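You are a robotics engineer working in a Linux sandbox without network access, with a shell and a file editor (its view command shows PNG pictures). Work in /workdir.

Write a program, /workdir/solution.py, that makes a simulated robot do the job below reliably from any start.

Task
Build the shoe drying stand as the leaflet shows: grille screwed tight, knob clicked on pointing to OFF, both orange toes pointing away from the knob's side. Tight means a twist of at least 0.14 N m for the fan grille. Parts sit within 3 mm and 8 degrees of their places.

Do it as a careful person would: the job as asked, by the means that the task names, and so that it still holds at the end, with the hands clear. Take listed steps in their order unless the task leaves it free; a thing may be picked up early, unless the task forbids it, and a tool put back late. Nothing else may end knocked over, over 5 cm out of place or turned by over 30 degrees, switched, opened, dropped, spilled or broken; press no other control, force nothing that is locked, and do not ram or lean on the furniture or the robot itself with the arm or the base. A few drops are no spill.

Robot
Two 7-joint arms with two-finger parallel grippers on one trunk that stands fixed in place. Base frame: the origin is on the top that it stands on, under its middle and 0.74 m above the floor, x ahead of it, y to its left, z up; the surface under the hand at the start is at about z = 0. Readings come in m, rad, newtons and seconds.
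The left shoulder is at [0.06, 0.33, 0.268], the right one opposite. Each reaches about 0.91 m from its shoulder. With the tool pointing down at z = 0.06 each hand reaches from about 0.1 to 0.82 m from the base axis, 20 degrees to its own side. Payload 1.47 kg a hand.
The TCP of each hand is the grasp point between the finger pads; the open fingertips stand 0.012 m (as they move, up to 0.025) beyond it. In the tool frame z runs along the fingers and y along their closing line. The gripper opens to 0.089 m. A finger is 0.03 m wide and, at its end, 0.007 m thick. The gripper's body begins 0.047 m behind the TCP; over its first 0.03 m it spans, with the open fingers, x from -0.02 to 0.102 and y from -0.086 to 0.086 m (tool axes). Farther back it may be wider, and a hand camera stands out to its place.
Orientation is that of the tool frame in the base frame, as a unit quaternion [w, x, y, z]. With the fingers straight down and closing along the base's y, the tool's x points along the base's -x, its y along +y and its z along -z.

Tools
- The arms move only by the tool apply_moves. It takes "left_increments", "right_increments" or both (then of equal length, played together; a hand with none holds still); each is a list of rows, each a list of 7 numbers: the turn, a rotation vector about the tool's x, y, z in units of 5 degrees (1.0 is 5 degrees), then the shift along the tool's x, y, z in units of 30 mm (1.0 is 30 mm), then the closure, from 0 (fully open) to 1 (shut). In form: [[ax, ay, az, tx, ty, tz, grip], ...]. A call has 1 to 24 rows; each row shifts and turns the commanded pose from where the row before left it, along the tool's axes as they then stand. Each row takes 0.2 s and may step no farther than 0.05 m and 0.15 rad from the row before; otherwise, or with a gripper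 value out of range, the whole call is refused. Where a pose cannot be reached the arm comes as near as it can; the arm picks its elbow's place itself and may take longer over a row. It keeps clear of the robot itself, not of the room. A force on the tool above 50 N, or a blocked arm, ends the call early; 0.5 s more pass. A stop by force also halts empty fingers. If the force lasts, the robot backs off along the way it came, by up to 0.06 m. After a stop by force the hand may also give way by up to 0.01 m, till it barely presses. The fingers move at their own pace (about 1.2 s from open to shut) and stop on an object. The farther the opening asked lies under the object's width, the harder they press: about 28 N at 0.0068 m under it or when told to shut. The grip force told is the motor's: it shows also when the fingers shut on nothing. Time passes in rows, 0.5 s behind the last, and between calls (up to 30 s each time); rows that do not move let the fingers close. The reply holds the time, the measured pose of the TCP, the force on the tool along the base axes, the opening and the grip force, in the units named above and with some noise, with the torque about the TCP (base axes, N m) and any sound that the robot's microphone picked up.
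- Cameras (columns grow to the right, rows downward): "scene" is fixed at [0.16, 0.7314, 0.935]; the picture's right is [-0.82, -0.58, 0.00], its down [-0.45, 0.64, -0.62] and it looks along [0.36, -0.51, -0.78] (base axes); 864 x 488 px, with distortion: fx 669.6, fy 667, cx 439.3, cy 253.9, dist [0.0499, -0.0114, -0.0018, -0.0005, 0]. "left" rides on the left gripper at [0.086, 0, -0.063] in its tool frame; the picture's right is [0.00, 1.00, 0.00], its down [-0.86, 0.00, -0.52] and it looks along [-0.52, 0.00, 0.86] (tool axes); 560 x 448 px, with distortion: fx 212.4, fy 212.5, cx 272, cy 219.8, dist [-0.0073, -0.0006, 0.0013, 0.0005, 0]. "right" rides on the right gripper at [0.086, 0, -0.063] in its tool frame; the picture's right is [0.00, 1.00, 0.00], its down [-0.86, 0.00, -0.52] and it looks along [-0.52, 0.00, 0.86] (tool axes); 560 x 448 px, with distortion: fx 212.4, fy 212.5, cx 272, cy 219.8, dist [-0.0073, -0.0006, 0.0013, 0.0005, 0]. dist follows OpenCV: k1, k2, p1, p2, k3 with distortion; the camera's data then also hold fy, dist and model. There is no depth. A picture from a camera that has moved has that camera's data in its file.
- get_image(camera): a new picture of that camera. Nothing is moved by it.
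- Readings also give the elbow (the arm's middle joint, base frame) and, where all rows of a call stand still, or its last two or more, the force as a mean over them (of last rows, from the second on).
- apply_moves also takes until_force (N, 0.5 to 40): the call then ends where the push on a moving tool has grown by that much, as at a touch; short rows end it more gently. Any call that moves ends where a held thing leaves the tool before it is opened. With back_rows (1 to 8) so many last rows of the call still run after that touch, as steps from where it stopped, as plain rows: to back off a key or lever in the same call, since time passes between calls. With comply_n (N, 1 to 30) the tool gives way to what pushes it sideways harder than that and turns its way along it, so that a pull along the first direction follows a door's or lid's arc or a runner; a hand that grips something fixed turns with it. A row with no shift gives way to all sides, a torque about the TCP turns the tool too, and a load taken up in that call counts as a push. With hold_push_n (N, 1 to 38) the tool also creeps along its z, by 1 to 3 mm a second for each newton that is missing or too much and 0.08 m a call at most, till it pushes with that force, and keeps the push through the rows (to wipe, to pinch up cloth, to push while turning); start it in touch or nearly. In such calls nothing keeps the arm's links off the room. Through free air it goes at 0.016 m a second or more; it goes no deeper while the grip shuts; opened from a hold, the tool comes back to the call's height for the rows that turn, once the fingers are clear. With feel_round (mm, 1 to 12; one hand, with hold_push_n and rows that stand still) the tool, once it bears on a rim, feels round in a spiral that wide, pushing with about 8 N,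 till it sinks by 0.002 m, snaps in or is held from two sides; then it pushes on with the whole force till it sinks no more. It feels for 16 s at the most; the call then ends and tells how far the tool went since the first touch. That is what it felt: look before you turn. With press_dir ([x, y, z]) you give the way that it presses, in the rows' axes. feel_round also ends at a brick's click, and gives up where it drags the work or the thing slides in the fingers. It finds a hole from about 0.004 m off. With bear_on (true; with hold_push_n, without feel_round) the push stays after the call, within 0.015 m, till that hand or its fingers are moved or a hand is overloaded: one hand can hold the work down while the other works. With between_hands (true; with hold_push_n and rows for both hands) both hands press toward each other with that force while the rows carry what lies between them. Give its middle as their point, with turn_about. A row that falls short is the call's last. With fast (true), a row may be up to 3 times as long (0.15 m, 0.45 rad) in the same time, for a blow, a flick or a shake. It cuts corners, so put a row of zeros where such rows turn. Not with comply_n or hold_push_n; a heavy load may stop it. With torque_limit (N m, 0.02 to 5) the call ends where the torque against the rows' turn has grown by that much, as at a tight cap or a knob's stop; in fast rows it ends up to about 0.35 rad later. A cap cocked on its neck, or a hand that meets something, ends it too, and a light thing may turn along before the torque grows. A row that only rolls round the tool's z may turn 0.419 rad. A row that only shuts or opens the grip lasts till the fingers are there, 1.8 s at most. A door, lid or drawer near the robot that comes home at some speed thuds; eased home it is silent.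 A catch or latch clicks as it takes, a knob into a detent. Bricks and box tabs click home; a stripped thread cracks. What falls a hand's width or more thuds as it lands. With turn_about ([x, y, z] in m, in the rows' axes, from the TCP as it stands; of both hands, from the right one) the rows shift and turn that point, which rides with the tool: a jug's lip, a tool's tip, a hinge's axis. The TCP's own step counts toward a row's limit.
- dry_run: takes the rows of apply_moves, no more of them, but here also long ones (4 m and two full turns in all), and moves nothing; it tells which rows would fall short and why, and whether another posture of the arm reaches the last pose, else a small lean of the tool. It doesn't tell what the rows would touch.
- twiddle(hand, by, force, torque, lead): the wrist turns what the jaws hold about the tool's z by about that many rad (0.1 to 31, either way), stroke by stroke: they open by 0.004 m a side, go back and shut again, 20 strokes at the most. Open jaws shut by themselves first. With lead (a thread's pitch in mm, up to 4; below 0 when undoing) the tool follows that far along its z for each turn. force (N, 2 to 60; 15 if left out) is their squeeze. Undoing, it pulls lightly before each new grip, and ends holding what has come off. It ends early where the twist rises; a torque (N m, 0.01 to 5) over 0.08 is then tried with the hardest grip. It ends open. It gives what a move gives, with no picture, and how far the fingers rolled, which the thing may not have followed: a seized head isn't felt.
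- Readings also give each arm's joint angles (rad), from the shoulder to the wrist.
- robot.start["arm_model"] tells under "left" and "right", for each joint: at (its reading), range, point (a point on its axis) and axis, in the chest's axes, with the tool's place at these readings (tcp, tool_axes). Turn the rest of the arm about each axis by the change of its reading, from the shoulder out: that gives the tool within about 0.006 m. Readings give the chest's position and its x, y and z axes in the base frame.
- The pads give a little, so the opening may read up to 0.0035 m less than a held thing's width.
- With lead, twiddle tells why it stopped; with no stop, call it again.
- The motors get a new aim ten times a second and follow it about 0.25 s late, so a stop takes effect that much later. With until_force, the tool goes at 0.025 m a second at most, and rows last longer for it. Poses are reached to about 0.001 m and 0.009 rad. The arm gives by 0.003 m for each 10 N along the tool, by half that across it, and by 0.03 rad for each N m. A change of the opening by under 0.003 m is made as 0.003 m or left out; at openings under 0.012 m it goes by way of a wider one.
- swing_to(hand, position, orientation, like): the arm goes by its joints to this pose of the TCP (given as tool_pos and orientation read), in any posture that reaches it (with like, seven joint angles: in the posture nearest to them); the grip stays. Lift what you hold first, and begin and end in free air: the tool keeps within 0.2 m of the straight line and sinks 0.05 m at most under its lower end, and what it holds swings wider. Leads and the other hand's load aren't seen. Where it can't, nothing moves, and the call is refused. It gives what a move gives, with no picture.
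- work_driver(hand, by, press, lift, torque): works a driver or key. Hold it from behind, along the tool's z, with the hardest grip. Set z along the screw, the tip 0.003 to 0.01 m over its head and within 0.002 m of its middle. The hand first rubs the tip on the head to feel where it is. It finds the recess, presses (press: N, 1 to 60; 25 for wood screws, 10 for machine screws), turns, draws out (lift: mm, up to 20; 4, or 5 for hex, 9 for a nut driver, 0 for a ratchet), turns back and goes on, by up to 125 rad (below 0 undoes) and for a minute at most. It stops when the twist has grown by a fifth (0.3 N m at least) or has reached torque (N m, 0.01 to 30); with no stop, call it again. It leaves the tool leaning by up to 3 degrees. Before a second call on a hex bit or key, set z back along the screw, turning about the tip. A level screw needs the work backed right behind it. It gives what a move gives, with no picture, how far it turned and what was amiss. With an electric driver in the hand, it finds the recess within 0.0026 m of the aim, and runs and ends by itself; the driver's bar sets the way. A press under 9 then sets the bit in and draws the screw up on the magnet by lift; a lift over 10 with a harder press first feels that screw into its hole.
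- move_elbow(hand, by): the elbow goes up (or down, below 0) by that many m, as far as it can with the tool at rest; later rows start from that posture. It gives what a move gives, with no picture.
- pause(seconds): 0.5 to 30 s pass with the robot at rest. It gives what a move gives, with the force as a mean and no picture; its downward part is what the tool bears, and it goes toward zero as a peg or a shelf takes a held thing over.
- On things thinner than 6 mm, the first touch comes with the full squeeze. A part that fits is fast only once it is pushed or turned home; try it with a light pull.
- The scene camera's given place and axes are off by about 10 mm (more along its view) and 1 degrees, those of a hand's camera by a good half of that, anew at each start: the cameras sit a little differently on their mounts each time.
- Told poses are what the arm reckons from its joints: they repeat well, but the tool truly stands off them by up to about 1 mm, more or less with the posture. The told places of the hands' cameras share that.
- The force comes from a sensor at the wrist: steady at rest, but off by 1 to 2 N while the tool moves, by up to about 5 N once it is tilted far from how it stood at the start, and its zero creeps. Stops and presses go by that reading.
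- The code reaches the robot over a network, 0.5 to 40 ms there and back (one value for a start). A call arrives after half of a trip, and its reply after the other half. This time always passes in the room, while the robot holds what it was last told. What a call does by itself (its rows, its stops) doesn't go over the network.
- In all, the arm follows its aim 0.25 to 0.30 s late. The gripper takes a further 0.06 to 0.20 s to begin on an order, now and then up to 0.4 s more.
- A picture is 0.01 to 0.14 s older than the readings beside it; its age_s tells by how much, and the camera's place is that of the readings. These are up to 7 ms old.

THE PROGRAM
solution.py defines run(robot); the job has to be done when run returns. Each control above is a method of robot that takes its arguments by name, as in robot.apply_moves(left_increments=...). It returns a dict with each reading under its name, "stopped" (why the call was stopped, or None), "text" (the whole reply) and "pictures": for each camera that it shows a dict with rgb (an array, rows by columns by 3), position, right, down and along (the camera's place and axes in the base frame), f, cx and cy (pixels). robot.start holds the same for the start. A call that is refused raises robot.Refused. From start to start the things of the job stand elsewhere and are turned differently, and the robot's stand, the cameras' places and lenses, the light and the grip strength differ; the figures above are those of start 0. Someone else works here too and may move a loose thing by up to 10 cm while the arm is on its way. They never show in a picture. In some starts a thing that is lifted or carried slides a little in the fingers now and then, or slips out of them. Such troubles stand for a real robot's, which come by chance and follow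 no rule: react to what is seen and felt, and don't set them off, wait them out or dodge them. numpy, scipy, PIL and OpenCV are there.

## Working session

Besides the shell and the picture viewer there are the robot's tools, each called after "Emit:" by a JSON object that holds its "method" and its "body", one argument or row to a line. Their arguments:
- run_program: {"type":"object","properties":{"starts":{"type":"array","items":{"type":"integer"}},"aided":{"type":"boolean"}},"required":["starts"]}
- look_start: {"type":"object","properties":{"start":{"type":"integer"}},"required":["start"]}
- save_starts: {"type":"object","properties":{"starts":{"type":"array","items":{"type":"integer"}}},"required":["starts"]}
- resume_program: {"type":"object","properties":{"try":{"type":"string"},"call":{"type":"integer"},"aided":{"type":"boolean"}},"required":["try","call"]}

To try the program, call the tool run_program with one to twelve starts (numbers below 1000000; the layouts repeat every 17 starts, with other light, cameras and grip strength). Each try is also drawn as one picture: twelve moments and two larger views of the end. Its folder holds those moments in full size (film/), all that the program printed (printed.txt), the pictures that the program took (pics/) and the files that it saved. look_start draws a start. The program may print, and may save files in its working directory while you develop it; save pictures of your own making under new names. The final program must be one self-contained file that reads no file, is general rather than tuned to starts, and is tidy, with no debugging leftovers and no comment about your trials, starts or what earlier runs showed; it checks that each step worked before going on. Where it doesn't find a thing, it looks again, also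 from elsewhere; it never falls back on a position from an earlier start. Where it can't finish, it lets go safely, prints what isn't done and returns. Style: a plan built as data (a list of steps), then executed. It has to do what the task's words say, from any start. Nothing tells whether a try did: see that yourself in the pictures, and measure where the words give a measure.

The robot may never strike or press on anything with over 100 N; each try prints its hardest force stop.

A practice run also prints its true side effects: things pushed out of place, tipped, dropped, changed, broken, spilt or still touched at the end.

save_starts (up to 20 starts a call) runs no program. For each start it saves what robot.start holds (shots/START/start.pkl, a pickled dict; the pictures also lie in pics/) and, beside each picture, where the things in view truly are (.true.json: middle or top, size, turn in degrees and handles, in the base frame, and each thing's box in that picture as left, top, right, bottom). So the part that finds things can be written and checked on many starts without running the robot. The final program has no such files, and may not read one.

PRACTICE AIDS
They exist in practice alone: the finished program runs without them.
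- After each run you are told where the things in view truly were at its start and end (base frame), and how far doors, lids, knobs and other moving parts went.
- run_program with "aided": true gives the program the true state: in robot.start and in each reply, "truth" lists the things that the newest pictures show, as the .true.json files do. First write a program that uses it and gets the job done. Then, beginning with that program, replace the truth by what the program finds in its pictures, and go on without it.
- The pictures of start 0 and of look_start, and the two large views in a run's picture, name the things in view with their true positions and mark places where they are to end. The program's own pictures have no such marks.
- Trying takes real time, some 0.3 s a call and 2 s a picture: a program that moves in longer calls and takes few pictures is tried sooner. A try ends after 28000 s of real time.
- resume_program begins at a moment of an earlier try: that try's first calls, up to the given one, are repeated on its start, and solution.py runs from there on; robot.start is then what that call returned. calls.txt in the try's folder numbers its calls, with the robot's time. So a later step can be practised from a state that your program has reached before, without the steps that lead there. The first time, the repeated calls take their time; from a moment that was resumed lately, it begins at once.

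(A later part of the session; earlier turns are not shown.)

View /workdir/pics/leaf0.png

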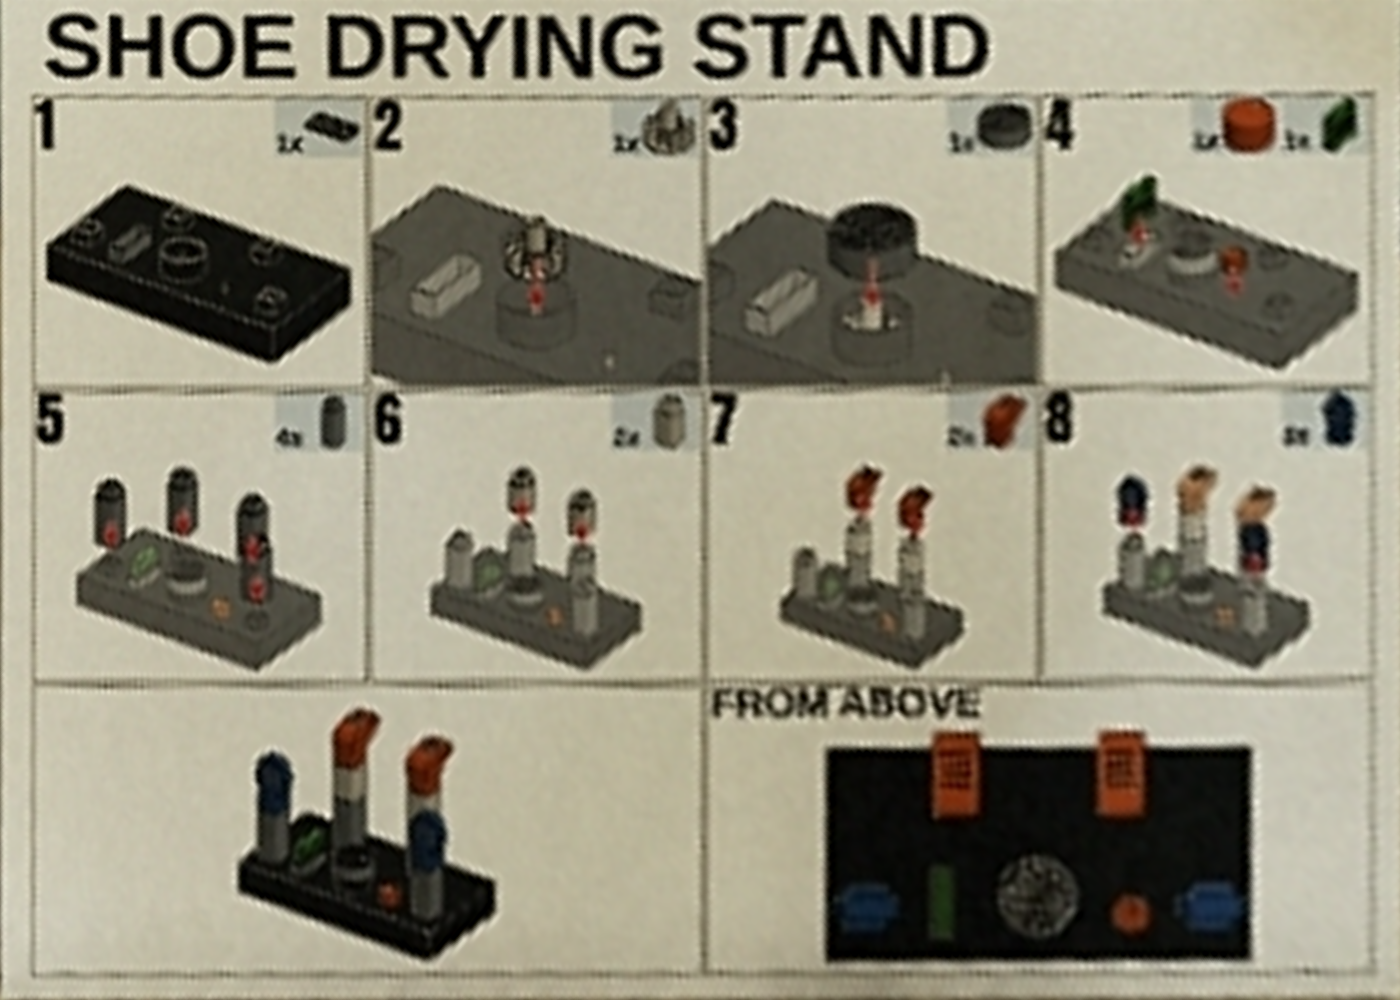

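View /workdir/pics/all0.jpg

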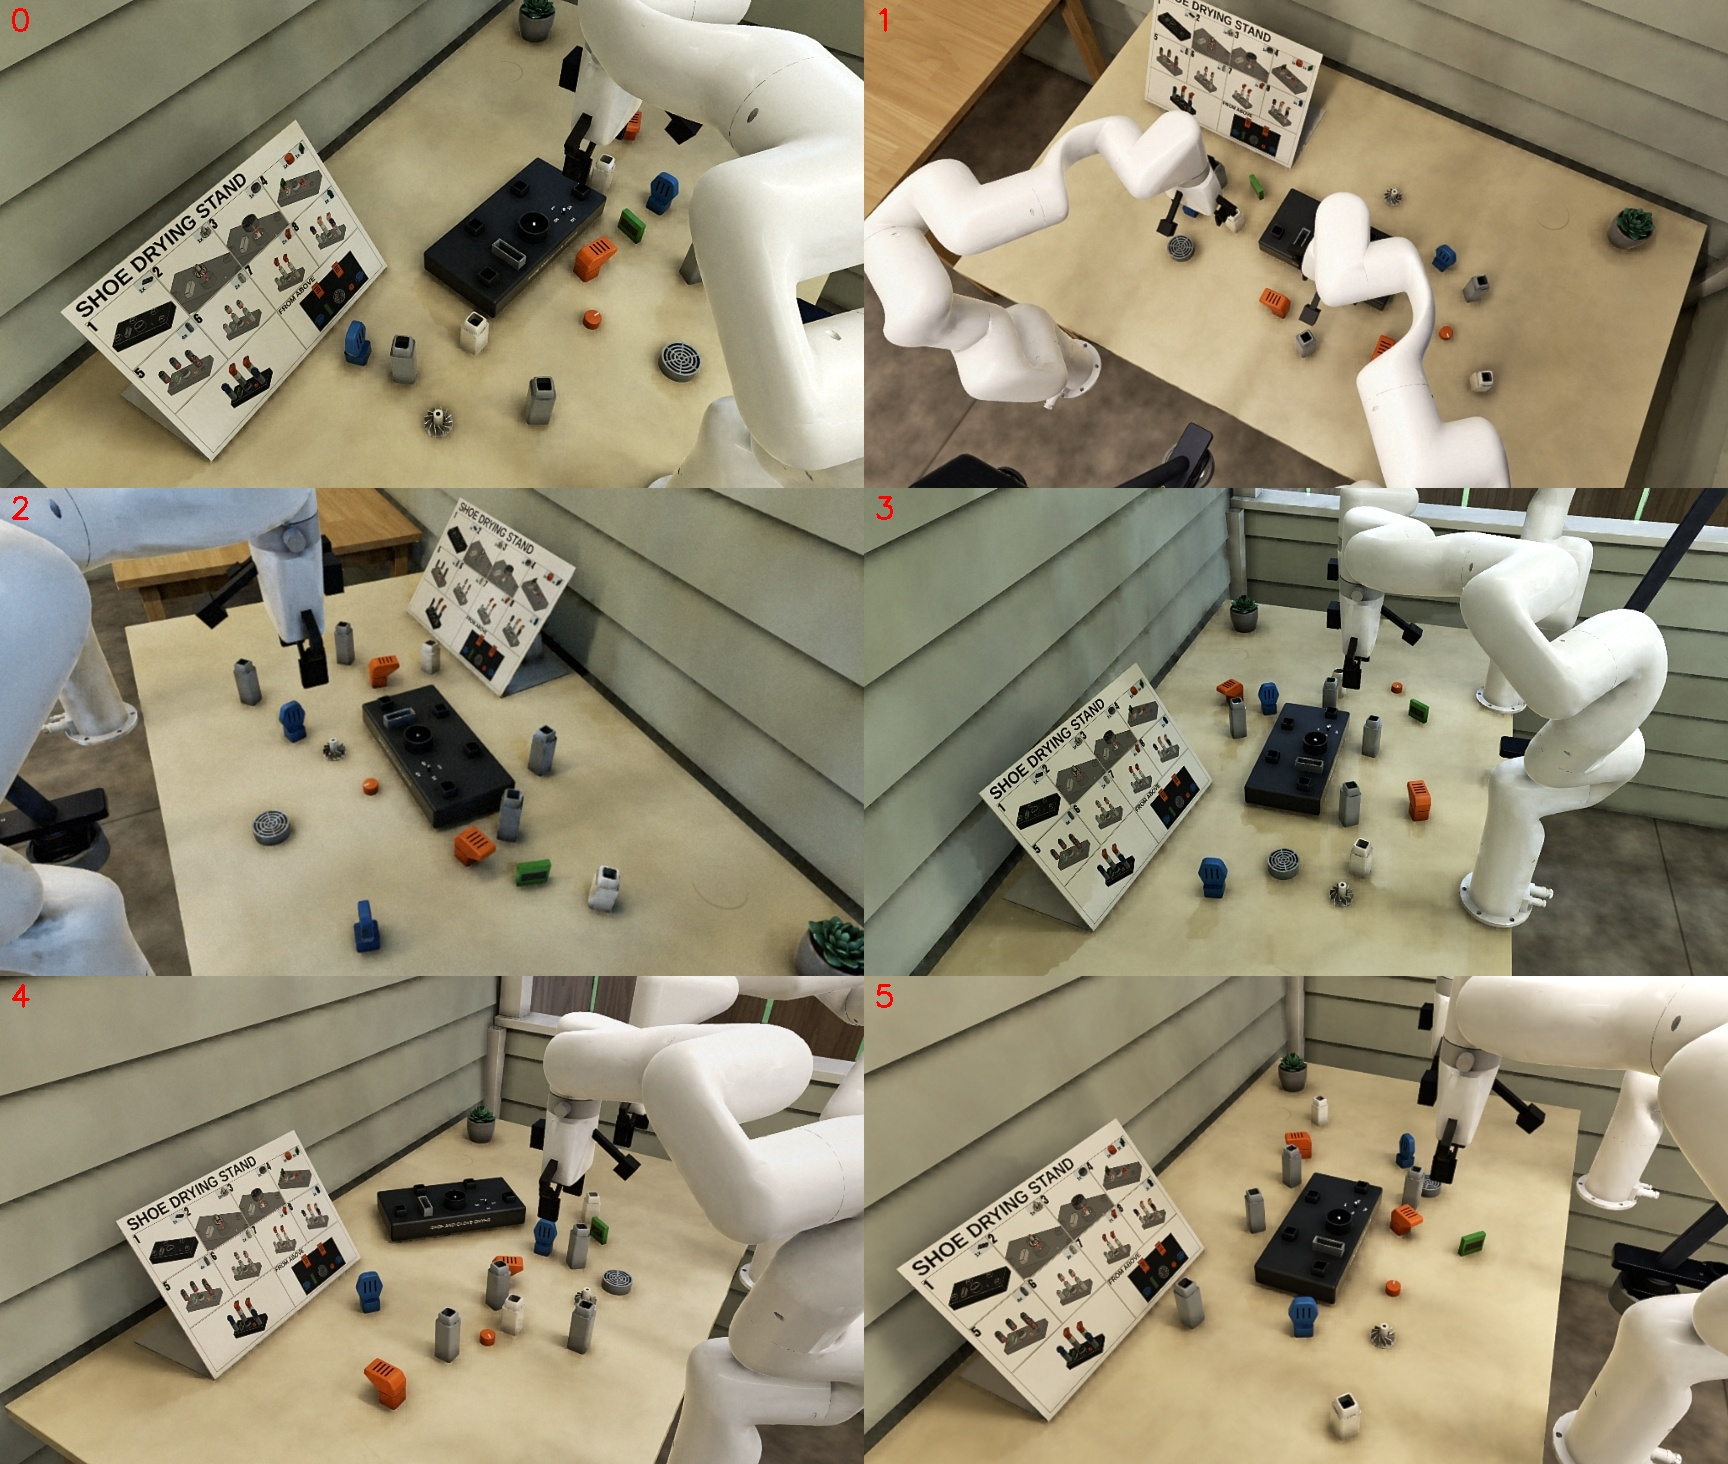

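View /workdir/pics/all1.jpg

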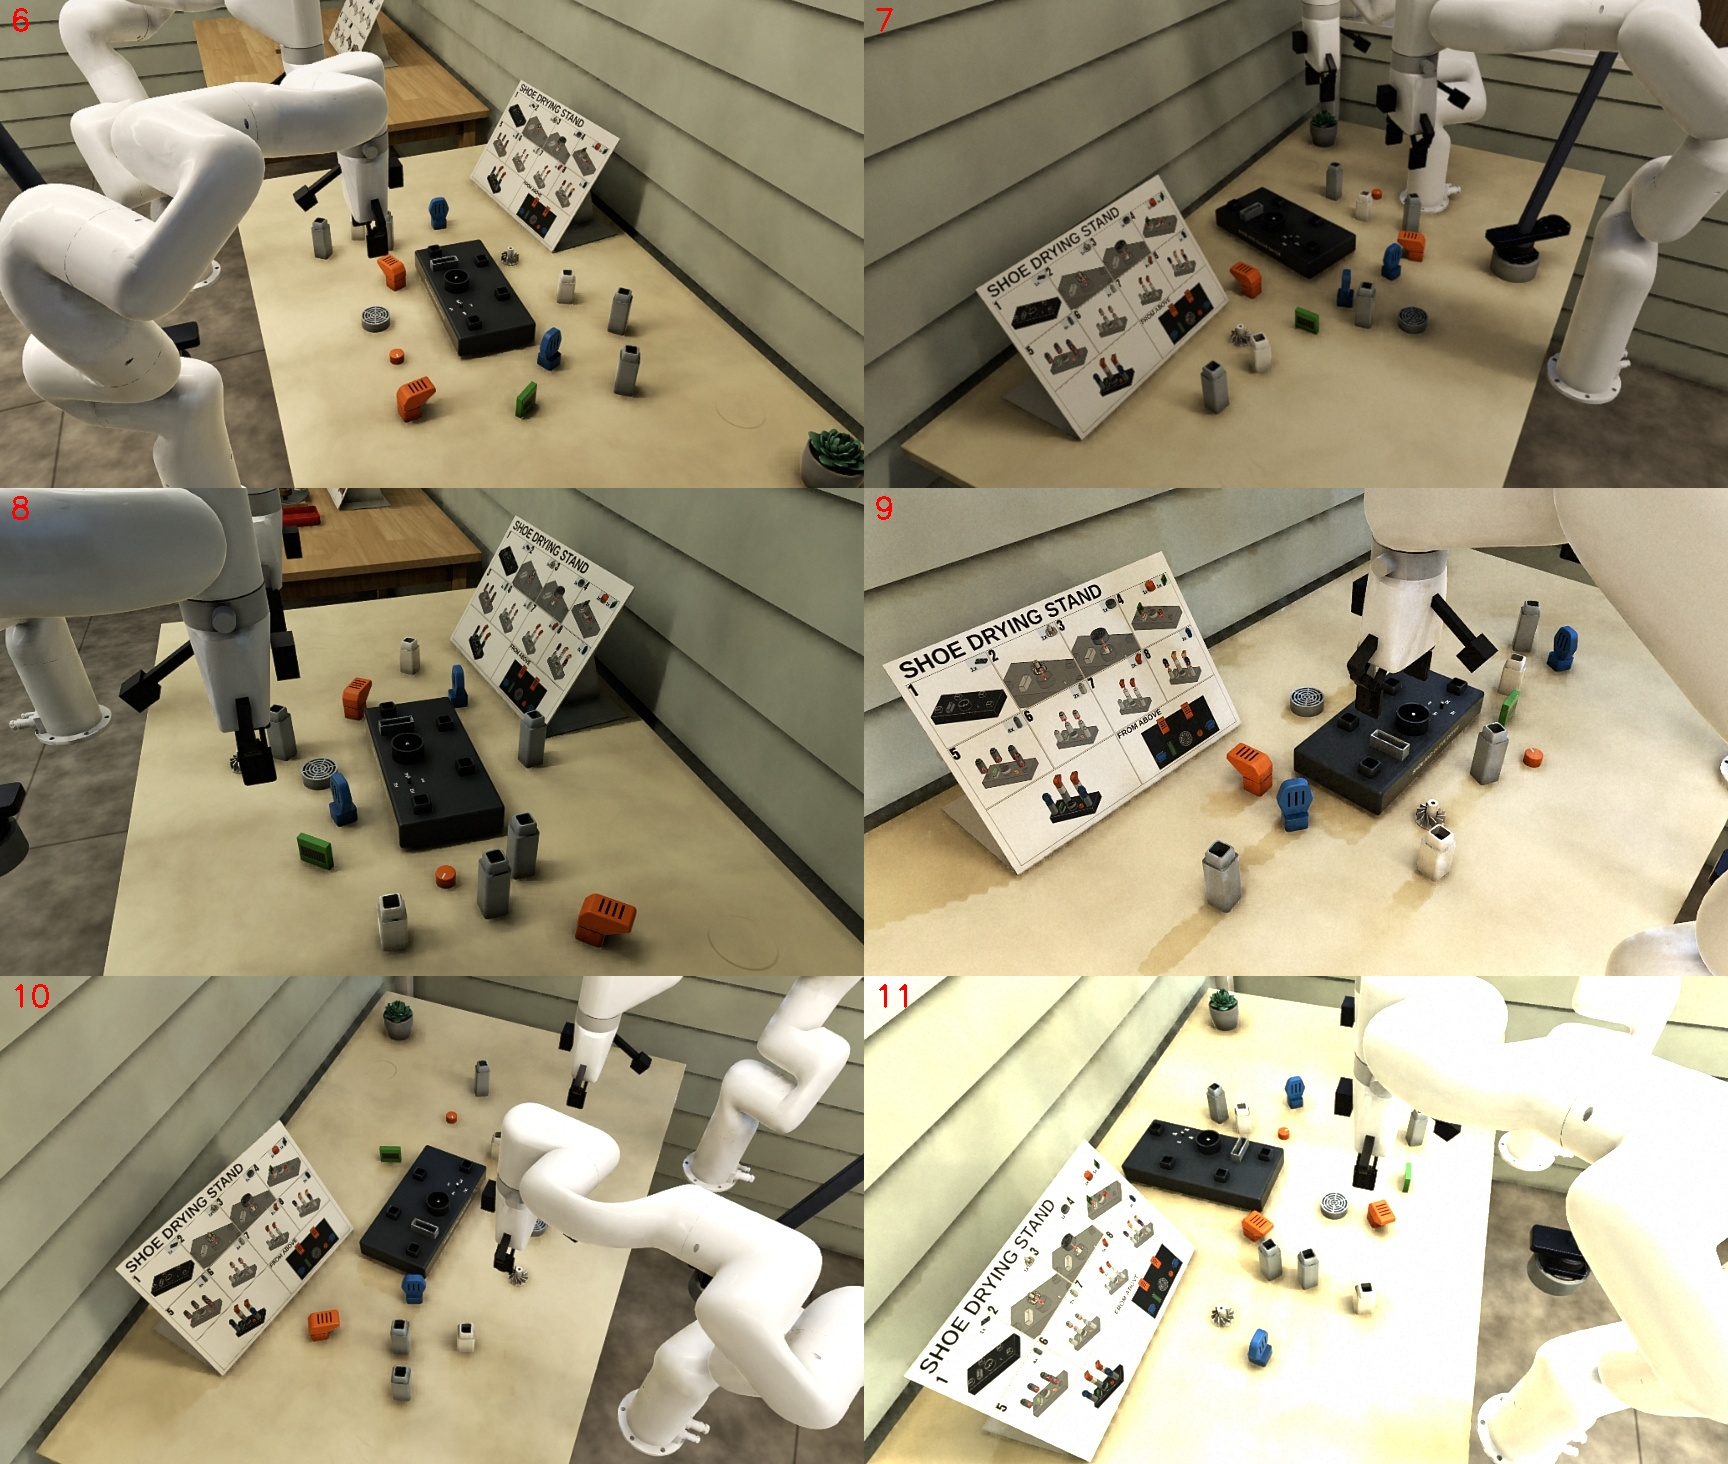

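View /workdir/pics/all2.jpg

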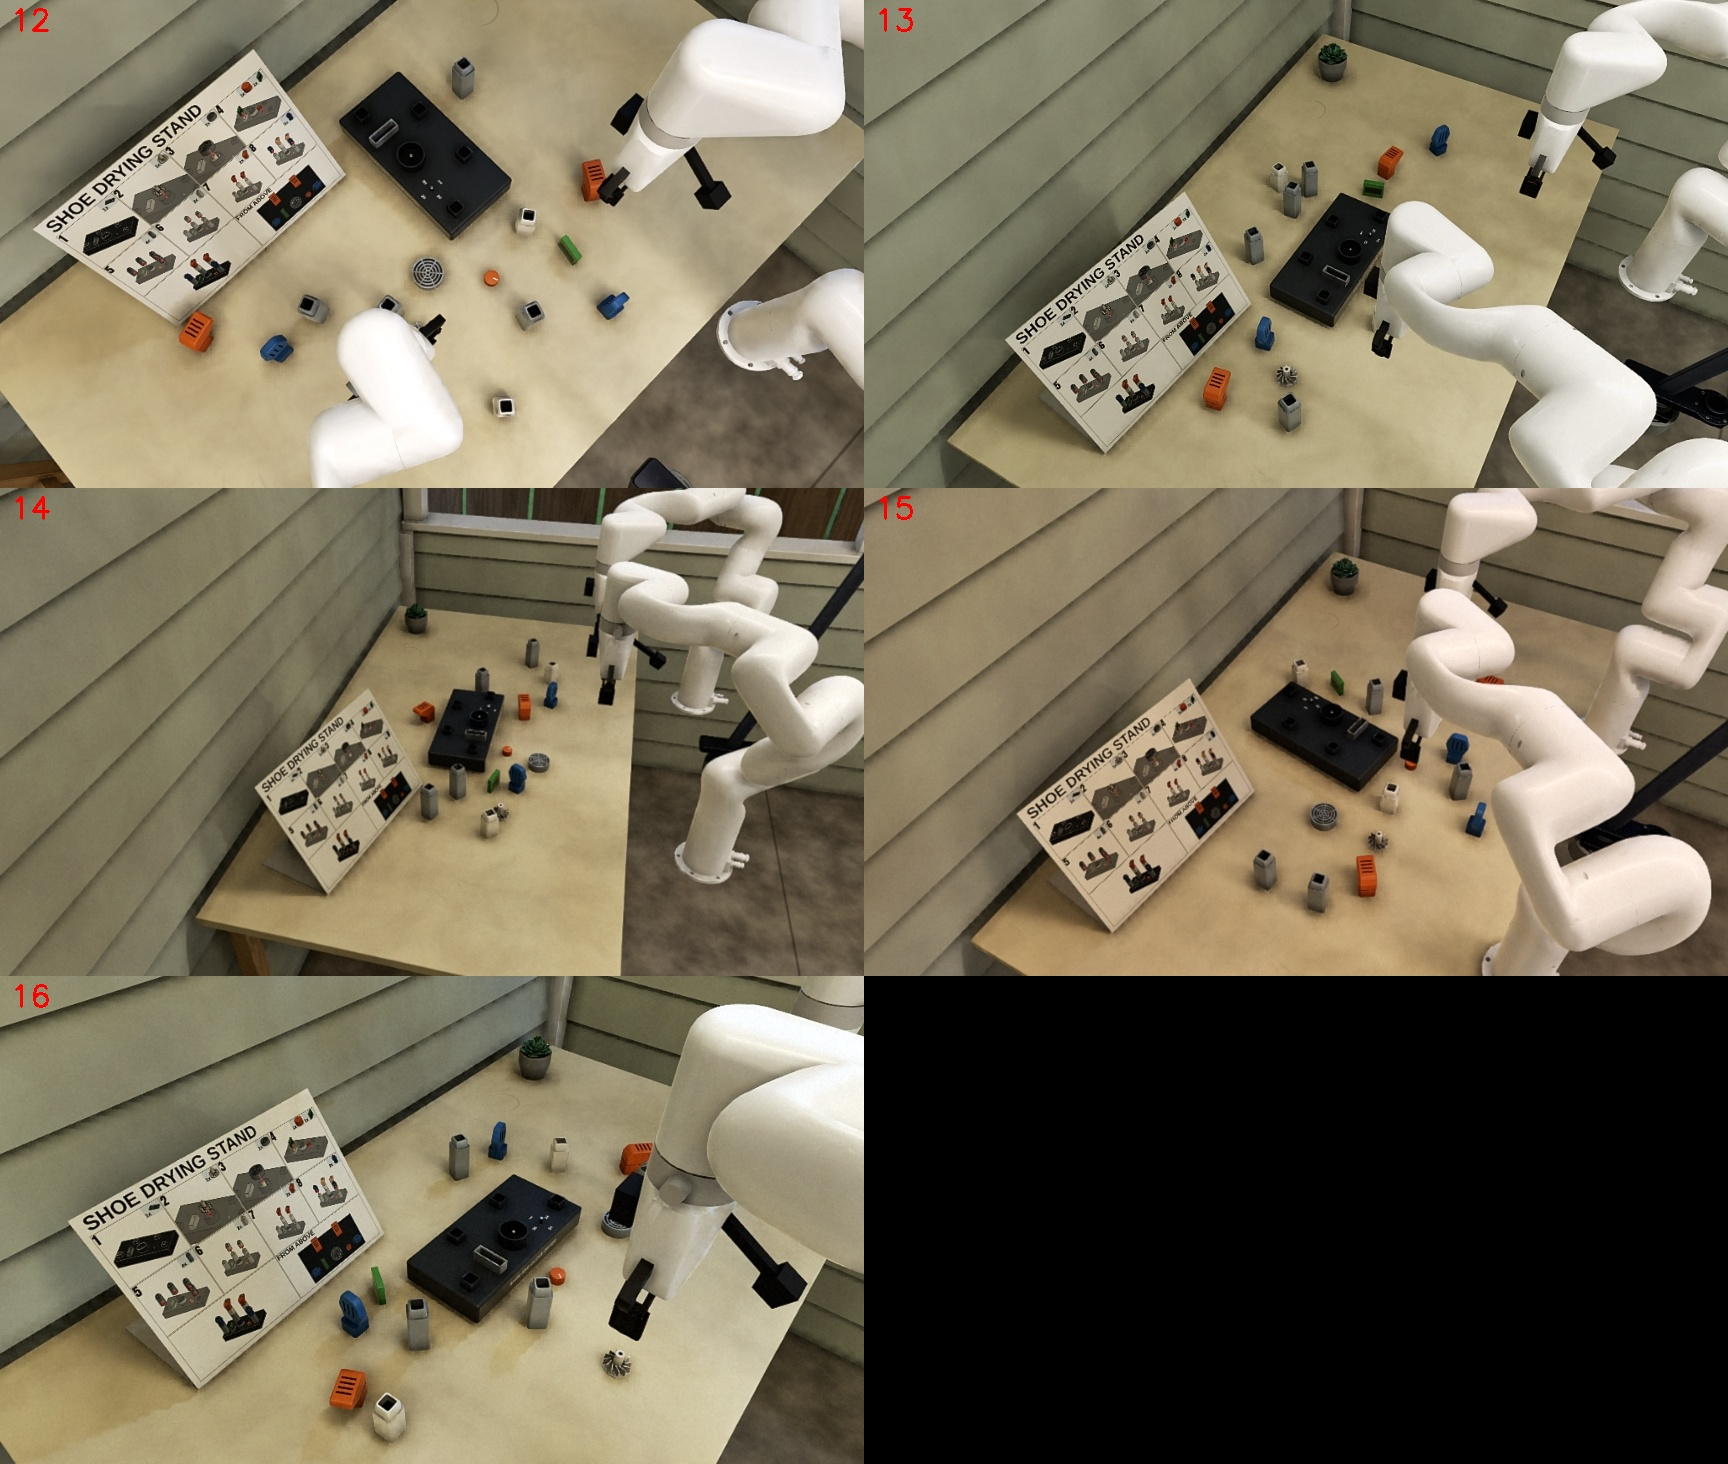

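```bash
cd /workdir; cat > truth.py <<'E'
import json,glob
def truth(s):
    T={}
    for f in glob.glob(f'shots/{s}/pics/*.true.json'):
        for t in json.load(open(f))['things']:
            T[(t['name'],tuple(t['centre']))]=t
    return sorted(T.values(),key=lambda t:t['name'])
E
python3 -c "
from truth import *
import numpy as np
sizes={}
for s in range(17):
    T=truth(s)
    print(s,len(T),' '.join(f\"{t['name'].split()[0][:2]+t['name'].split()[1][:2]}({t['centre'][0]:.2f},{t['centre'][1]:.2f},{t['yaw']:.0f})\" for t in T))
    for t in T: sizes.setdefault(t['name'],set()).add((tuple(t['size']),t['tilt'],tuple(t['foot_top_z']),tuple(t.keys())))
    P=np.array([t['centre'][:2] for t in T if 'base' not in t['name']]);D=np.linalg.norm(P[:,None]-P[None],axis=2)+np.eye(len(P));print('   mind',D.min())
for k,v in sizes.items(): print(k,{x[:3] for x in v})
"
```

```text
0 15 drst(0.50,0.04,-97) fagr(0.17,0.11,49) fawh(0.41,0.41,48) glpa(0.58,0.39,-71) glpa(0.33,-0.18,-9) loai(0.30,0.31,38) loai(0.22,-0.07,143) loai(0.50,0.37,-61) loai(0.25,-0.21,141) odfi(0.35,-0.09,68) shno(0.36,0.02,158) shno(0.47,-0.32,21) shai(0.45,0.27,178) shai(0.45,-0.17,-86) tikn(0.31,0.12,160)
   mind 0.08276472678623421
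1 15 drst(0.56,-0.05,-91) fagr(0.41,0.27,110) fawh(0.76,-0.11,122) glpa(0.51,0.30,-89) glpa(0.65,-0.28,70) loai(0.60,0.28,-13) loai(0.33,-0.10,147) loai(0.61,0.37,-63) loai(0.61,-0.37,39) odfi(0.62,0.18,147) shno(0.38,0.01,1) shno(0.39,-0.25,-86) shai(0.52,0.19,-15) shai(0.43,-0.46,-151) tikn(0.50,-0.36,128)
   mind 0.08956003573022955
2 15 drst(0.61,-0.03,-88) fagr(0.29,-0.07,149) fawh(0.44,0.07,-108) glpa(0.39,0.15,16) glpa(0.36,-0.33,77) loai(0.56,0.36,48) loai(0.78,-0.13,-165) loai(0.34,0.30,44) loai(0.64,-0.24,-127) odfi(0.63,-0.34,-105) shno(0.61,0.24,-100) shno(0.56,-0.27,-166) shai(0.73,0.25,-154) shai(0.70,-0.41,-41) tikn(0.47,-0.05,98)
   mind 0.08348652585896728
3 15 drst(0.49,0.05,-90) fagr(0.45,0.36,115) fawh(0.33,0.40,-64) glpa(0.55,0.44,-171) glpa(0.62,-0.13,-151) loai(0.66,-0.02,-147) loai(0.47,-0.16,-87) loai(0.35,0.20,124) loai(0.35,-0.03,80) odfi(0.26,-0.20,58) shno(0.22,0.14,-157) shno(0.72,-0.14,-26) shai(0.30,0.33,-13) shai(0.47,-0.25,173) tikn(0.32,-0.31,16)
   mind 0.07500000000000001
4 15 drst(0.75,-0.19,-132) fagr(0.32,-0.14,107) fawh(0.36,-0.05,5) glpa(0.70,0.19,-128) glpa(0.50,-0.18,5) loai(0.32,0.07,-1) loai(0.50,0.05,155) loai(0.51,0.22,-5) loai(0.42,-0.17,132) odfi(0.42,-0.29,-125) shno(0.54,0.36,-93) shno(0.52,-0.03,119) shai(0.44,0.10,-177) shai(0.47,-0.36,124) tikn(0.46,0.15,52)
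   mind 0.05980802621722272
5 15 drst(0.59,0.06,-89) fagr(0.43,-0.19,88) fawh(0.40,0.25,22) glpa(0.54,0.29,-155) glpa(0.51,-0.27,-45) loai(0.73,0.34,166) loai(0.73,-0.10,-117) loai(0.73,0.07,-47) loai(0.45,-0.13,-4) odfi(0.30,-0.02,-45) shno(0.44,-0.03,53) shno(0.76,-0.21,-60) shai(0.41,0.43,138) shai(0.77,-0.38,62) tikn(0.42,0.14,-173)
   mind 0.06926037828369118
6 15 drst(0.61,0.03,-93) fagr(0.41,0.03,74) fawh(0.76,0.14,41) glpa(0.66,0.34,175) glpa(0.68,-0.20,-154) loai(0.50,0.30,66) loai(0.78,-0.30,145) loai(0.36,0.32,51) loai(0.86,-0.16,-134) odfi(0.59,-0.29,122) shno(0.48,0.15,21) shno(0.41,-0.23,-82) shai(0.45,0.36,159) shai(0.81,-0.03,153) tikn(0.41,-0.09,171)
   mind 0.08499999999999999
7 15 drst(0.46,-0.27,118) fagr(0.29,0.10,132) fawh(0.63,0.04,13) glpa(0.40,-0.01,-117) glpa(0.27,-0.06,28) loai(0.38,0.07,146) loai(0.28,-0.42,133) loai(0.71,0.19,-57) loai(0.15,-0.22,171) odfi(0.50,0.05,42) shno(0.59,-0.11,-144) shno(0.20,-0.12,-123) shai(0.61,0.12,-82) shai(0.24,-0.30,139) tikn(0.17,-0.39,2)
   mind 0.07354590403278759
8 15 drst(0.65,0.01,-91) fagr(0.47,0.05,61) fawh(0.35,0.12,-24) glpa(0.76,0.21,86) glpa(0.50,-0.06,-75) loai(0.42,0.14,-129) loai(0.72,-0.23,-179) loai(0.83,-0.00,100) loai(0.66,-0.28,93) odfi(0.45,-0.14,-131) shno(0.57,0.24,-37) shno(0.78,-0.37,-132) shai(0.70,0.36,-42) shai(0.52,-0.30,175) tikn(0.61,-0.22,142)
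   mind 0.07158910531638177
9 15 drst(0.54,-0.04,-88) fagr(0.71,-0.02,65) fawh(0.40,0.07,13) glpa(0.54,0.20,-125) glpa(0.43,-0.44,-31) loai(0.39,-0.07,64) loai(0.68,-0.16,25) loai(0.52,0.36,-80) loai(0.52,-0.45,28) odfi(0.43,-0.22,6) shno(0.65,0.18,-84) shno(0.69,-0.32,-69) shai(0.35,0.14,-9) shai(0.47,-0.30,12) tikn(0.35,-0.15,-126)
   mind 0.0843445315358382
10 15 drst(0.64,0.04,-94) fagr(0.40,-0.02,142) fawh(0.39,0.12,-151) glpa(0.57,0.25,-158) glpa(0.41,-0.17,30) loai(0.55,0.36,17) loai(0.66,-0.39,-151) loai(0.51,0.45,17) loai(0.48,-0.05,-156) odfi(0.78,-0.08,110) shno(0.71,0.39,123) shno(0.47,-0.31,127) shai(0.44,0.31,-69) shai(0.55,-0.20,100) tikn(0.69,-0.27,35)
   mind 0.0863307592923866
11 15 drst(0.75,-0.07,-2) fagr(0.45,-0.05,-23) fawh(0.59,0.26,-67) glpa(0.50,0.31,83) glpa(0.62,-0.35,35) loai(0.53,0.14,-39) loai(0.79,-0.25,156) loai(0.46,0.14,-54) loai(0.32,-0.30,-63) odfi(0.31,-0.16,-173) shno(0.58,0.07,65) shno(0.35,-0.03,35) shai(0.34,0.17,113) shai(0.72,-0.23,26) tikn(0.62,-0.23,124)
   mind 0.07280109889280524
12 15 drst(0.72,-0.15,179) fagr(0.55,0.01,102) fawh(0.48,0.10,81) glpa(0.63,0.30,95) glpa(0.27,-0.18,-96) loai(0.54,0.11,99) loai(0.36,-0.06,72) loai(0.64,0.21,24) loai(0.78,-0.31,-94) odfi(0.40,-0.21,78) shno(0.75,0.38,-162) shno(0.46,-0.34,-122) shai(0.28,0.08,-40) shai(0.49,-0.19,-55) tikn(0.46,-0.07,110)
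   mind 0.06251399843235118
13 15 drst(0.68,-0.03,-92) fagr(0.54,-0.01,160) fawh(0.64,0.28,-61) glpa(0.72,0.23,-79) glpa(0.62,-0.49,-117) loai(0.85,0.05,-122) loai(0.85,-0.12,-86) loai(0.58,0.35,66) loai(0.84,-0.20,136) odfi(0.70,-0.26,106) shno(0.73,0.38,-170) shno(0.70,-0.36,170) shai(0.52,0.07,23) shai(0.92,-0.17,-106) tikn(0.57,-0.25,-57)
   mind 0.0772010362624752
14 15 drst(0.69,-0.01,-89) fagr(0.48,0.07,-20) fawh(0.54,0.28,87) glpa(0.52,0.18,152) glpa(0.48,-0.22,69) loai(0.66,0.24,53) loai(0.57,-0.44,42) loai(0.72,0.33,65) loai(0.69,-0.23,139) odfi(0.58,0.19,-17) shno(0.55,-0.15,-165) shno(0.83,-0.05,-29) shai(0.56,0.35,-49) shai(0.50,-0.35,59) tikn(0.57,0.04,121)
   mind 0.06082762530298214
15 15 drst(0.63,-0.01,-9) fagr(0.52,0.19,-68) fawh(0.40,0.19,1) glpa(0.23,0.06,-85) glpa(0.34,-0.10,-173) loai(0.56,0.38,-7) loai(0.29,-0.01,-55) loai(0.44,0.38,-81) loai(0.57,-0.16,133) odfi(0.68,-0.18,55) shno(0.38,0.29,-147) shno(0.34,-0.34,85) shai(0.41,0.10,-172) shai(0.78,-0.16,143) tikn(0.42,-0.04,130)
   mind 0.09633275663033834
16 15 drst(0.69,0.06,-90) fagr(0.56,-0.14,70) fawh(0.41,0.14,-95) glpa(0.77,0.35,0) glpa(0.87,-0.18,104) loai(0.55,0.15,-49) loai(0.56,-0.22,64) loai(0.67,0.30,46) loai(0.89,-0.07,-24) odfi(0.79,0.27,-122) shno(0.67,0.45,29) shno(0.61,-0.33,135) shai(0.60,0.44,3) shai(0.75,-0.23,42) tikn(0.57,0.05,58)
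   mind 0.07071067811865482
drying stand base {((0.32, 0.16, 0.078), 0, (0.0, 0.078))}
fan grille {((0.06, 0.06, 0.022), 0, (0.0, 0.022))}
fan wheel {((0.042, 0.042, 0.034), 0, (0.0, 0.034))}
glove paddle {((0.051, 0.034, 0.08), 0, (0.0, 0.08))}
long air duct {((0.034, 0.034, 0.096), 0, (0.0, 0.096))}
odor filter {((0.012, 0.05, 0.046), 0, (0.0, 0.046))}
shoe nozzle {((0.034, 0.063, 0.058), 0, (0.0, 0.058))}
short air duct {((0.034, 0.034, 0.071), 0, (0.0, 0.071))}
timer knob {((0.028, 0.028, 0.018), 0, (0.0, 0.018))}
```

```bash
cd /workdir; python3 -c "
from truth import *
import numpy as np,pickle
for s in range(17):
    d=pickle.load(open(f'shots/{s}/start.pkl','rb'))
    m=d['arm_model']
    L=np.array(m['left']['point'][0][:2]);R=np.array(m['right']['point'][0][:2])
    T=truth(s)
    out=[]
    for t in T:
        c=np.array(t['centre'][:2]);dl=np.linalg.norm(c-L);dr=np.linalg.norm(c-R)
        if min(dl,dr)>0.68 or min(dl,dr)<0.27 or 'base' in t['name']: out.append(f\"{t['name'].split()[0][:2]+t['name'].split()[1][:2]}({dl:.2f},{dr:.2f})\")
    print(s,L,R,d['chest axes'],' '.join(out))
    print('    ',d['left_joint angles'],d['right_joint angles'],d['left_orientation'],d['right_orientation'])
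"
python3 -c "
import pickle,numpy as np,cv2
ims=[]
for s in [1,4,7,8,11,13]:
    d=pickle.load(open(f'shots/{s}/start.pkl','rb'))
    for c in ['left','right']:
        im=d['pictures'][c]['rgb'][:,:,::-1].copy()
        cv2.putText(im,str(s),(10,30),0,1,(0,0,255),2)
        ims.append(im)
cv2.imwrite('pics/h.jpg',np.vstack([np.hstack(ims[i:i+4]) for i in (0,4,8)]))
for s in range(17):
    d=pickle.load(open(f'shots/{s}/start.pkl','rb'))
    print([ (p['f'],p['fy'],p['cx'],p['cy'],list(p['dist'])) for p in (d['pictures']['left'],)], d['pictures']['right']['cx'])
"
```

```text
0 [0.06 0.33] [ 0.06 -0.33] [[1.0, 0.0, 0.0], [0.0, 1.0, 0.0], [0.0, 0.0, 1.0]] drst(0.53,0.58) fagr(0.24,0.45) loai(0.24,0.68) loai(0.57,0.22)
     [1.061, -0.41, -0.384, 2.016, -0.148, 1.508, -2.424] [1.452, -0.351, -0.871, 2.047, -0.274, 1.333, -2.464] [-0.001, -0.001, 1.0, -0.001] [0.0, 0.0, 1.0, 0.0]
1 [0.06 0.33] [ 0.06 -0.33] [[1.0, 0.0, 0.0], [0.0, 1.0, 0.0], [0.0, 0.0, 1.0]] drst(0.63,0.57) fawh(0.83,0.73)
     [0.674, -0.302, -0.264, 2.213, -0.082, 1.22, -2.693] [1.044, -0.375, -0.365, 2.021, -0.133, 1.475, -2.426] [0.001, 0.0, 1.0, 0.0] [0.0, 0.0, 1.0, 0.0]
2 [0.06 0.33] [ 0.06 -0.33] [[1.0, 0.0, 0.0], [0.0, 1.0, 0.0], [0.0, 0.0, 1.0]] drst(0.65,0.63) loai(0.85,0.75)
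     [0.695, -0.192, -0.229, 2.133, -0.045, 1.197, -2.655] [1.009, -0.414, -0.346, 2.018, -0.136, 1.517, -2.443] [0.0, 0.0, 1.0, 0.0] [0.0, 0.0, 1.0, 0.0]
3 [0.06 0.33] [ 0.06 -0.33] [[1.0, 0.0, 0.0], [0.0, 1.0, 0.0], [0.0, 0.0, 1.0]] drst(0.51,0.57) odfi(0.56,0.24) shno(0.25,0.49) shno(0.81,0.69) shai(0.25,0.70) tikn(0.69,0.27)
     [1.07, -0.442, -0.408, 2.155, -0.175, 1.4, -2.414] [1.443, -0.408, -0.89, 2.152, -0.33, 1.272, -2.445] [0.0, -0.001, 1.0, 0.001] [0.0, 0.0, 1.0, 0.0]
4 [0.06 0.33] [ 0.06 -0.33] [[1.0, 0.0, 0.0], [0.0, 1.0, 0.0], [0.0, 0.0, 1.0]] drst(0.86,0.70)
     [1.042, -0.342, -0.368, 2.143, -0.126, 1.321, -2.417] [1.042, -0.52, -0.401, 2.192, -0.197, 1.436, -2.426] [0.0, 0.0, 1.0, 0.0] [0.0, 0.0, 1.0, 0.0]
5 [0.06 0.33] [ 0.06 -0.33] [[1.0, 0.0, 0.0], [0.0, 1.0, 0.0], [0.0, 0.0, 1.0]] drst(0.59,0.66) loai(0.79,0.70) loai(0.72,0.79) shno(0.88,0.71) shai(1.00,0.71)
     [1.072, -0.468, -0.415, 2.178, -0.187, 1.4, -2.412] [1.45, -0.363, -0.871, 2.053, -0.283, 1.339, -2.461] [0.0, 0.0, 1.0, 0.0] [0.0, 0.001, 1.0, 0.0]
6 [0.06 0.33] [ 0.06 -0.33] [[1.0, 0.0, 0.0], [0.0, 1.0, 0.0], [0.0, 0.0, 1.0]] drst(0.63,0.66) fawh(0.72,0.84) loai(0.96,0.72) loai(0.94,0.82) shai(0.83,0.80)
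     [1.066, -0.585, -0.412, 2.135, -0.223, 1.553, -2.421] [1.086, -0.422, -0.414, 2.136, -0.169, 1.398, -2.409] [0.0, 0.0, 1.0, 0.0] [0.0, 0.0, 1.0, 0.0]
7 [0.06 0.33] [ 0.06 -0.33] [[1.0, 0.0004, 0.0], [-0.0004, 1.0, 0.0], [0.0, 0.0, 1.0]] drst(0.72,0.40) loai(0.78,0.23) loai(0.56,0.14) shno(0.47,0.25) shai(0.66,0.18) tikn(0.73,0.12)
     [0.738, -0.312, 0.079, 1.95, 0.024, 1.504, -2.328] [1.459, -0.955, -0.719, 2.108, -0.585, 1.805, -2.302] [-0.001, 0.0, 1.0, 0.0] [0.0, 0.0, 1.0, 0.0]
8 [0.06 0.33] [ 0.06 -0.33] [[1.0, 0.0, 0.0], [0.0, 1.0, 0.0], [0.0, 0.0, 1.0]] drst(0.67,0.68) glpa(0.71,0.89) loai(0.84,0.84) shno(1.00,0.72)
     [0.737, -0.157, -0.243, 2.084, -0.04, 1.21, -2.632] [1.353, -0.642, -0.827, 2.258, -0.466, 1.374, -2.409] [0.0, 0.001, 1.0, 0.0] [0.0, 0.0, 1.0, 0.0]
9 [0.06 0.33] [ 0.06 -0.33] [[1.0, 0.0, 0.0], [0.0, 1.0, 0.0], [0.0, 0.0, 1.0]] drst(0.61,0.56) fagr(0.74,0.72)
     [0.695, -0.187, -0.227, 2.143, -0.045, 1.182, -2.653] [1.131, -0.496, -0.443, 2.073, -0.206, 1.524, -2.398] [0.0, 0.0, 1.0, 0.0] [0.0, 0.0, 1.0, 0.0]
10 [0.06 0.33] [ 0.06 -0.33] [[1.0, 0.0, 0.0], [0.0, 1.0, 0.0], [0.0, 0.0, 1.0]] drst(0.64,0.69) odfi(0.83,0.76)
     [0.59, -0.548, -0.29, 2.231, -0.152, 1.442, -2.782] [1.061, -0.38, -0.38, 2.051, -0.14, 1.447, -2.419] [0.001, 0.0, 1.0, 0.0] [0.0, 0.0, 1.0, 0.0]
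11 [0.06 0.33] [ 0.06 -0.33] [[1.0, 0.0, 0.0], [0.0, 1.0, 0.0], [0.0, 0.0, 1.0]] drst(0.80,0.74) loai(0.93,0.73) loai(0.68,0.26)
     [1.058, -0.354, -0.374, 2.054, -0.129, 1.419, -2.417] [1.436, -0.436, -0.878, 2.147, -0.344, 1.3, -2.44] [0.0, 0.0, 1.0, 0.0] [0.0, 0.0, 1.0, 0.0]
12 [0.06 0.33] [ 0.06 -0.33] [[1.0, 0.0, 0.0], [0.0, 1.0, 0.0], [0.0, 0.0, 1.0]] drst(0.82,0.69) glpa(0.56,0.26) loai(0.96,0.72) shno(0.69,0.99)
     [0.684, -0.248, -0.246, 2.166, -0.063, 1.216, -2.674] [1.332, -0.689, -0.742, 2.114, -0.443, 1.574, -2.426] [0.0, -0.001, 1.0, 0.0] [0.0, 0.001, 1.0, 0.0]
13 [0.06 0.33] [ 0.06 -0.33] [[1.0, 0.0, 0.0], [0.0, 1.0, 0.0], [0.0, 0.0, 1.0]] drst(0.72,0.69) loai(0.84,0.88) loai(0.90,0.82) loai(0.94,0.80) shai(0.99,0.87)
     [1.346, -0.435, -0.937, 2.145, -0.361, 1.283, -2.58] [1.07, -0.564, -0.428, 2.21, -0.225, 1.456, -2.412] [0.001, 0.0, 1.0, 0.0] [0.0, 0.0, 1.0, 0.0]
14 [0.06 0.33] [ 0.06 -0.33] [[1.0, 0.0, 0.0], [0.0, 1.0, 0.0], [0.0, 0.0, 1.0]] drst(0.72,0.71) shno(0.86,0.82)
     [0.894, -0.623, -0.309, 2.161, -0.182, 1.583, -2.505] [1.052, -0.443, -0.389, 2.114, -0.164, 1.442, -2.424] [0.001, 0.001, 1.0, 0.001] [0.0, 0.0, 1.0, 0.001]
15 [0.06 0.33] [ 0.06 -0.33] [[1.0, 0.0, 0.0], [0.0, 1.0, 0.0], [0.0, 0.0, 1.0]] drst(0.66,0.65) shai(0.87,0.74)
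     [1.077, -0.572, -0.426, 2.18, -0.227, 1.494, -2.412] [1.438, -0.433, -0.857, 2.082, -0.33, 1.365, -2.443] [0.0, 0.0, 1.0, -0.001] [0.0, 0.0, 1.0, 0.0]
16 [0.06 0.33] [ 0.06 -0.33] [[1.0, 0.0, 0.0], [0.0, 1.0, 0.0], [0.0, 0.0, 1.0]] drst(0.69,0.75) glpa(0.71,0.98) glpa(0.96,0.82) loai(0.93,0.87) odfi(0.73,0.95) shai(0.88,0.69)
     [0.559, -0.611, -0.291, 2.246, -0.166, 1.487, -2.81] [0.89, -0.333, -0.237, 2.079, -0.079, 1.388, -2.463] [0.0, -0.001, 1.0, 0.0] [0.0, -0.001, 1.0, 0.0]
[(212.4, 212.5, 272.0, 219.8, [np.float64(-0.0073), np.float64(-0.0006), np.float64(0.0013), np.float64(0.0005), np.float64(0.0)])] 272.0
[(212.4, 212.5, 272.0, 219.8, [np.float64(-0.0073), np.float64(-0.0006), np.float64(0.0013), np.float64(0.0005), np.float64(0.0)])] 272.0
[(212.4, 212.5, 272.0, 219.8, [np.float64(-0.0073), np.float64(-0.0006), np.float64(0.0013), np.float64(0.0005), np.float64(0.0)])] 272.0
[(212.4, 212.5, 272.0, 219.8, [np.float64(-0.0073), np.float64(-0.0006), np.float64(0.0013), np.float64(0.0005), np.float64(0.0)])] 272.0
[(212.4, 212.5, 272.0, 219.8, [np.float64(-0.0073), np.float64(-0.0006), np.float64(0.0013), np.float64(0.0005), np.float64(0.0)])] 272.0
[(212.4, 212.5, 272.0, 219.8, [np.float64(-0.0073), np.float64(-0.0006), np.float64(0.0013), np.float64(0.0005), np.float64(0.0)])] 272.0
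[(212.4, 212.5, 272.0, 219.8, [np.float64(-0.0073), np.float64(-0.0006), np.float64(0.0013), np.float64(0.0005), np.float64(0.0)])] 272.0
[(212.4, 212.5, 272.0, 219.8, [np.float64(-0.0073), np.float64(-0.0006), np.float64(0.0013), np.float64(0.0005), np.float64(0.0)])] 272.0
[(212.4, 212.5, 272.0, 219.8, [np.float64(-0.0073), np.float64(-0.0006), np.float64(0.0013), np.float64(0.0005), np.float64(0.0)])] 272.0
[(212.4, 212.5, 272.0, 219.8, [np.float64(-0.0073), np.float64(-0.0006), np.float64(0.0013), np.float64(0.0005), np.float64(0.0)])] 272.0
[(212.4, 212.5, 272.0, 219.8, [np.float64(-0.0073), np.float64(-0.0006), np.float64(0.0013), np.float64(0.0005), np.float64(0.0)])] 272.0
[(212.4, 212.5, 272.0, 219.8, [np.float64(-0.0073), np.float64(-0.0006), np.float64(0.0013), np.float64(0.0005), np.float64(0.0)])] 272.0
[(212.4, 212.5, 272.0, 219.8, [np.float64(-0.0073), np.float64(-0.0006), np.float64(0.0013), np.float64(0.0005), np.float64(0.0)])] 272.0
[(212.4, 212.5, 272.0, 219.8, [np.float64(-0.0073), np.float64(-0.0006), np.float64(0.0013), np.float64(0.0005), np.float64(0.0)])] 272.0
[(212.4, 212.5, 272.0, 219.8, [np.float64(-0.0073), np.float64(-0.0006), np.float64(0.0013), np.float64(0.0005), np.float64(0.0)])] 272.0
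[(212.4, 212.5, 272.0, 219.8, [np.float64(-0.0073), np.float64(-0.0006), np.float64(0.0013), np.float64(0.0005), np.float64(0.0)])] 272.0
[(212.4, 212.5, 272.0, 219.8, [np.float64(-0.0073), np.float64(-0.0006), np.float64(0.0013), np.float64(0.0005), np.float64(0.0)])] 272.0
```

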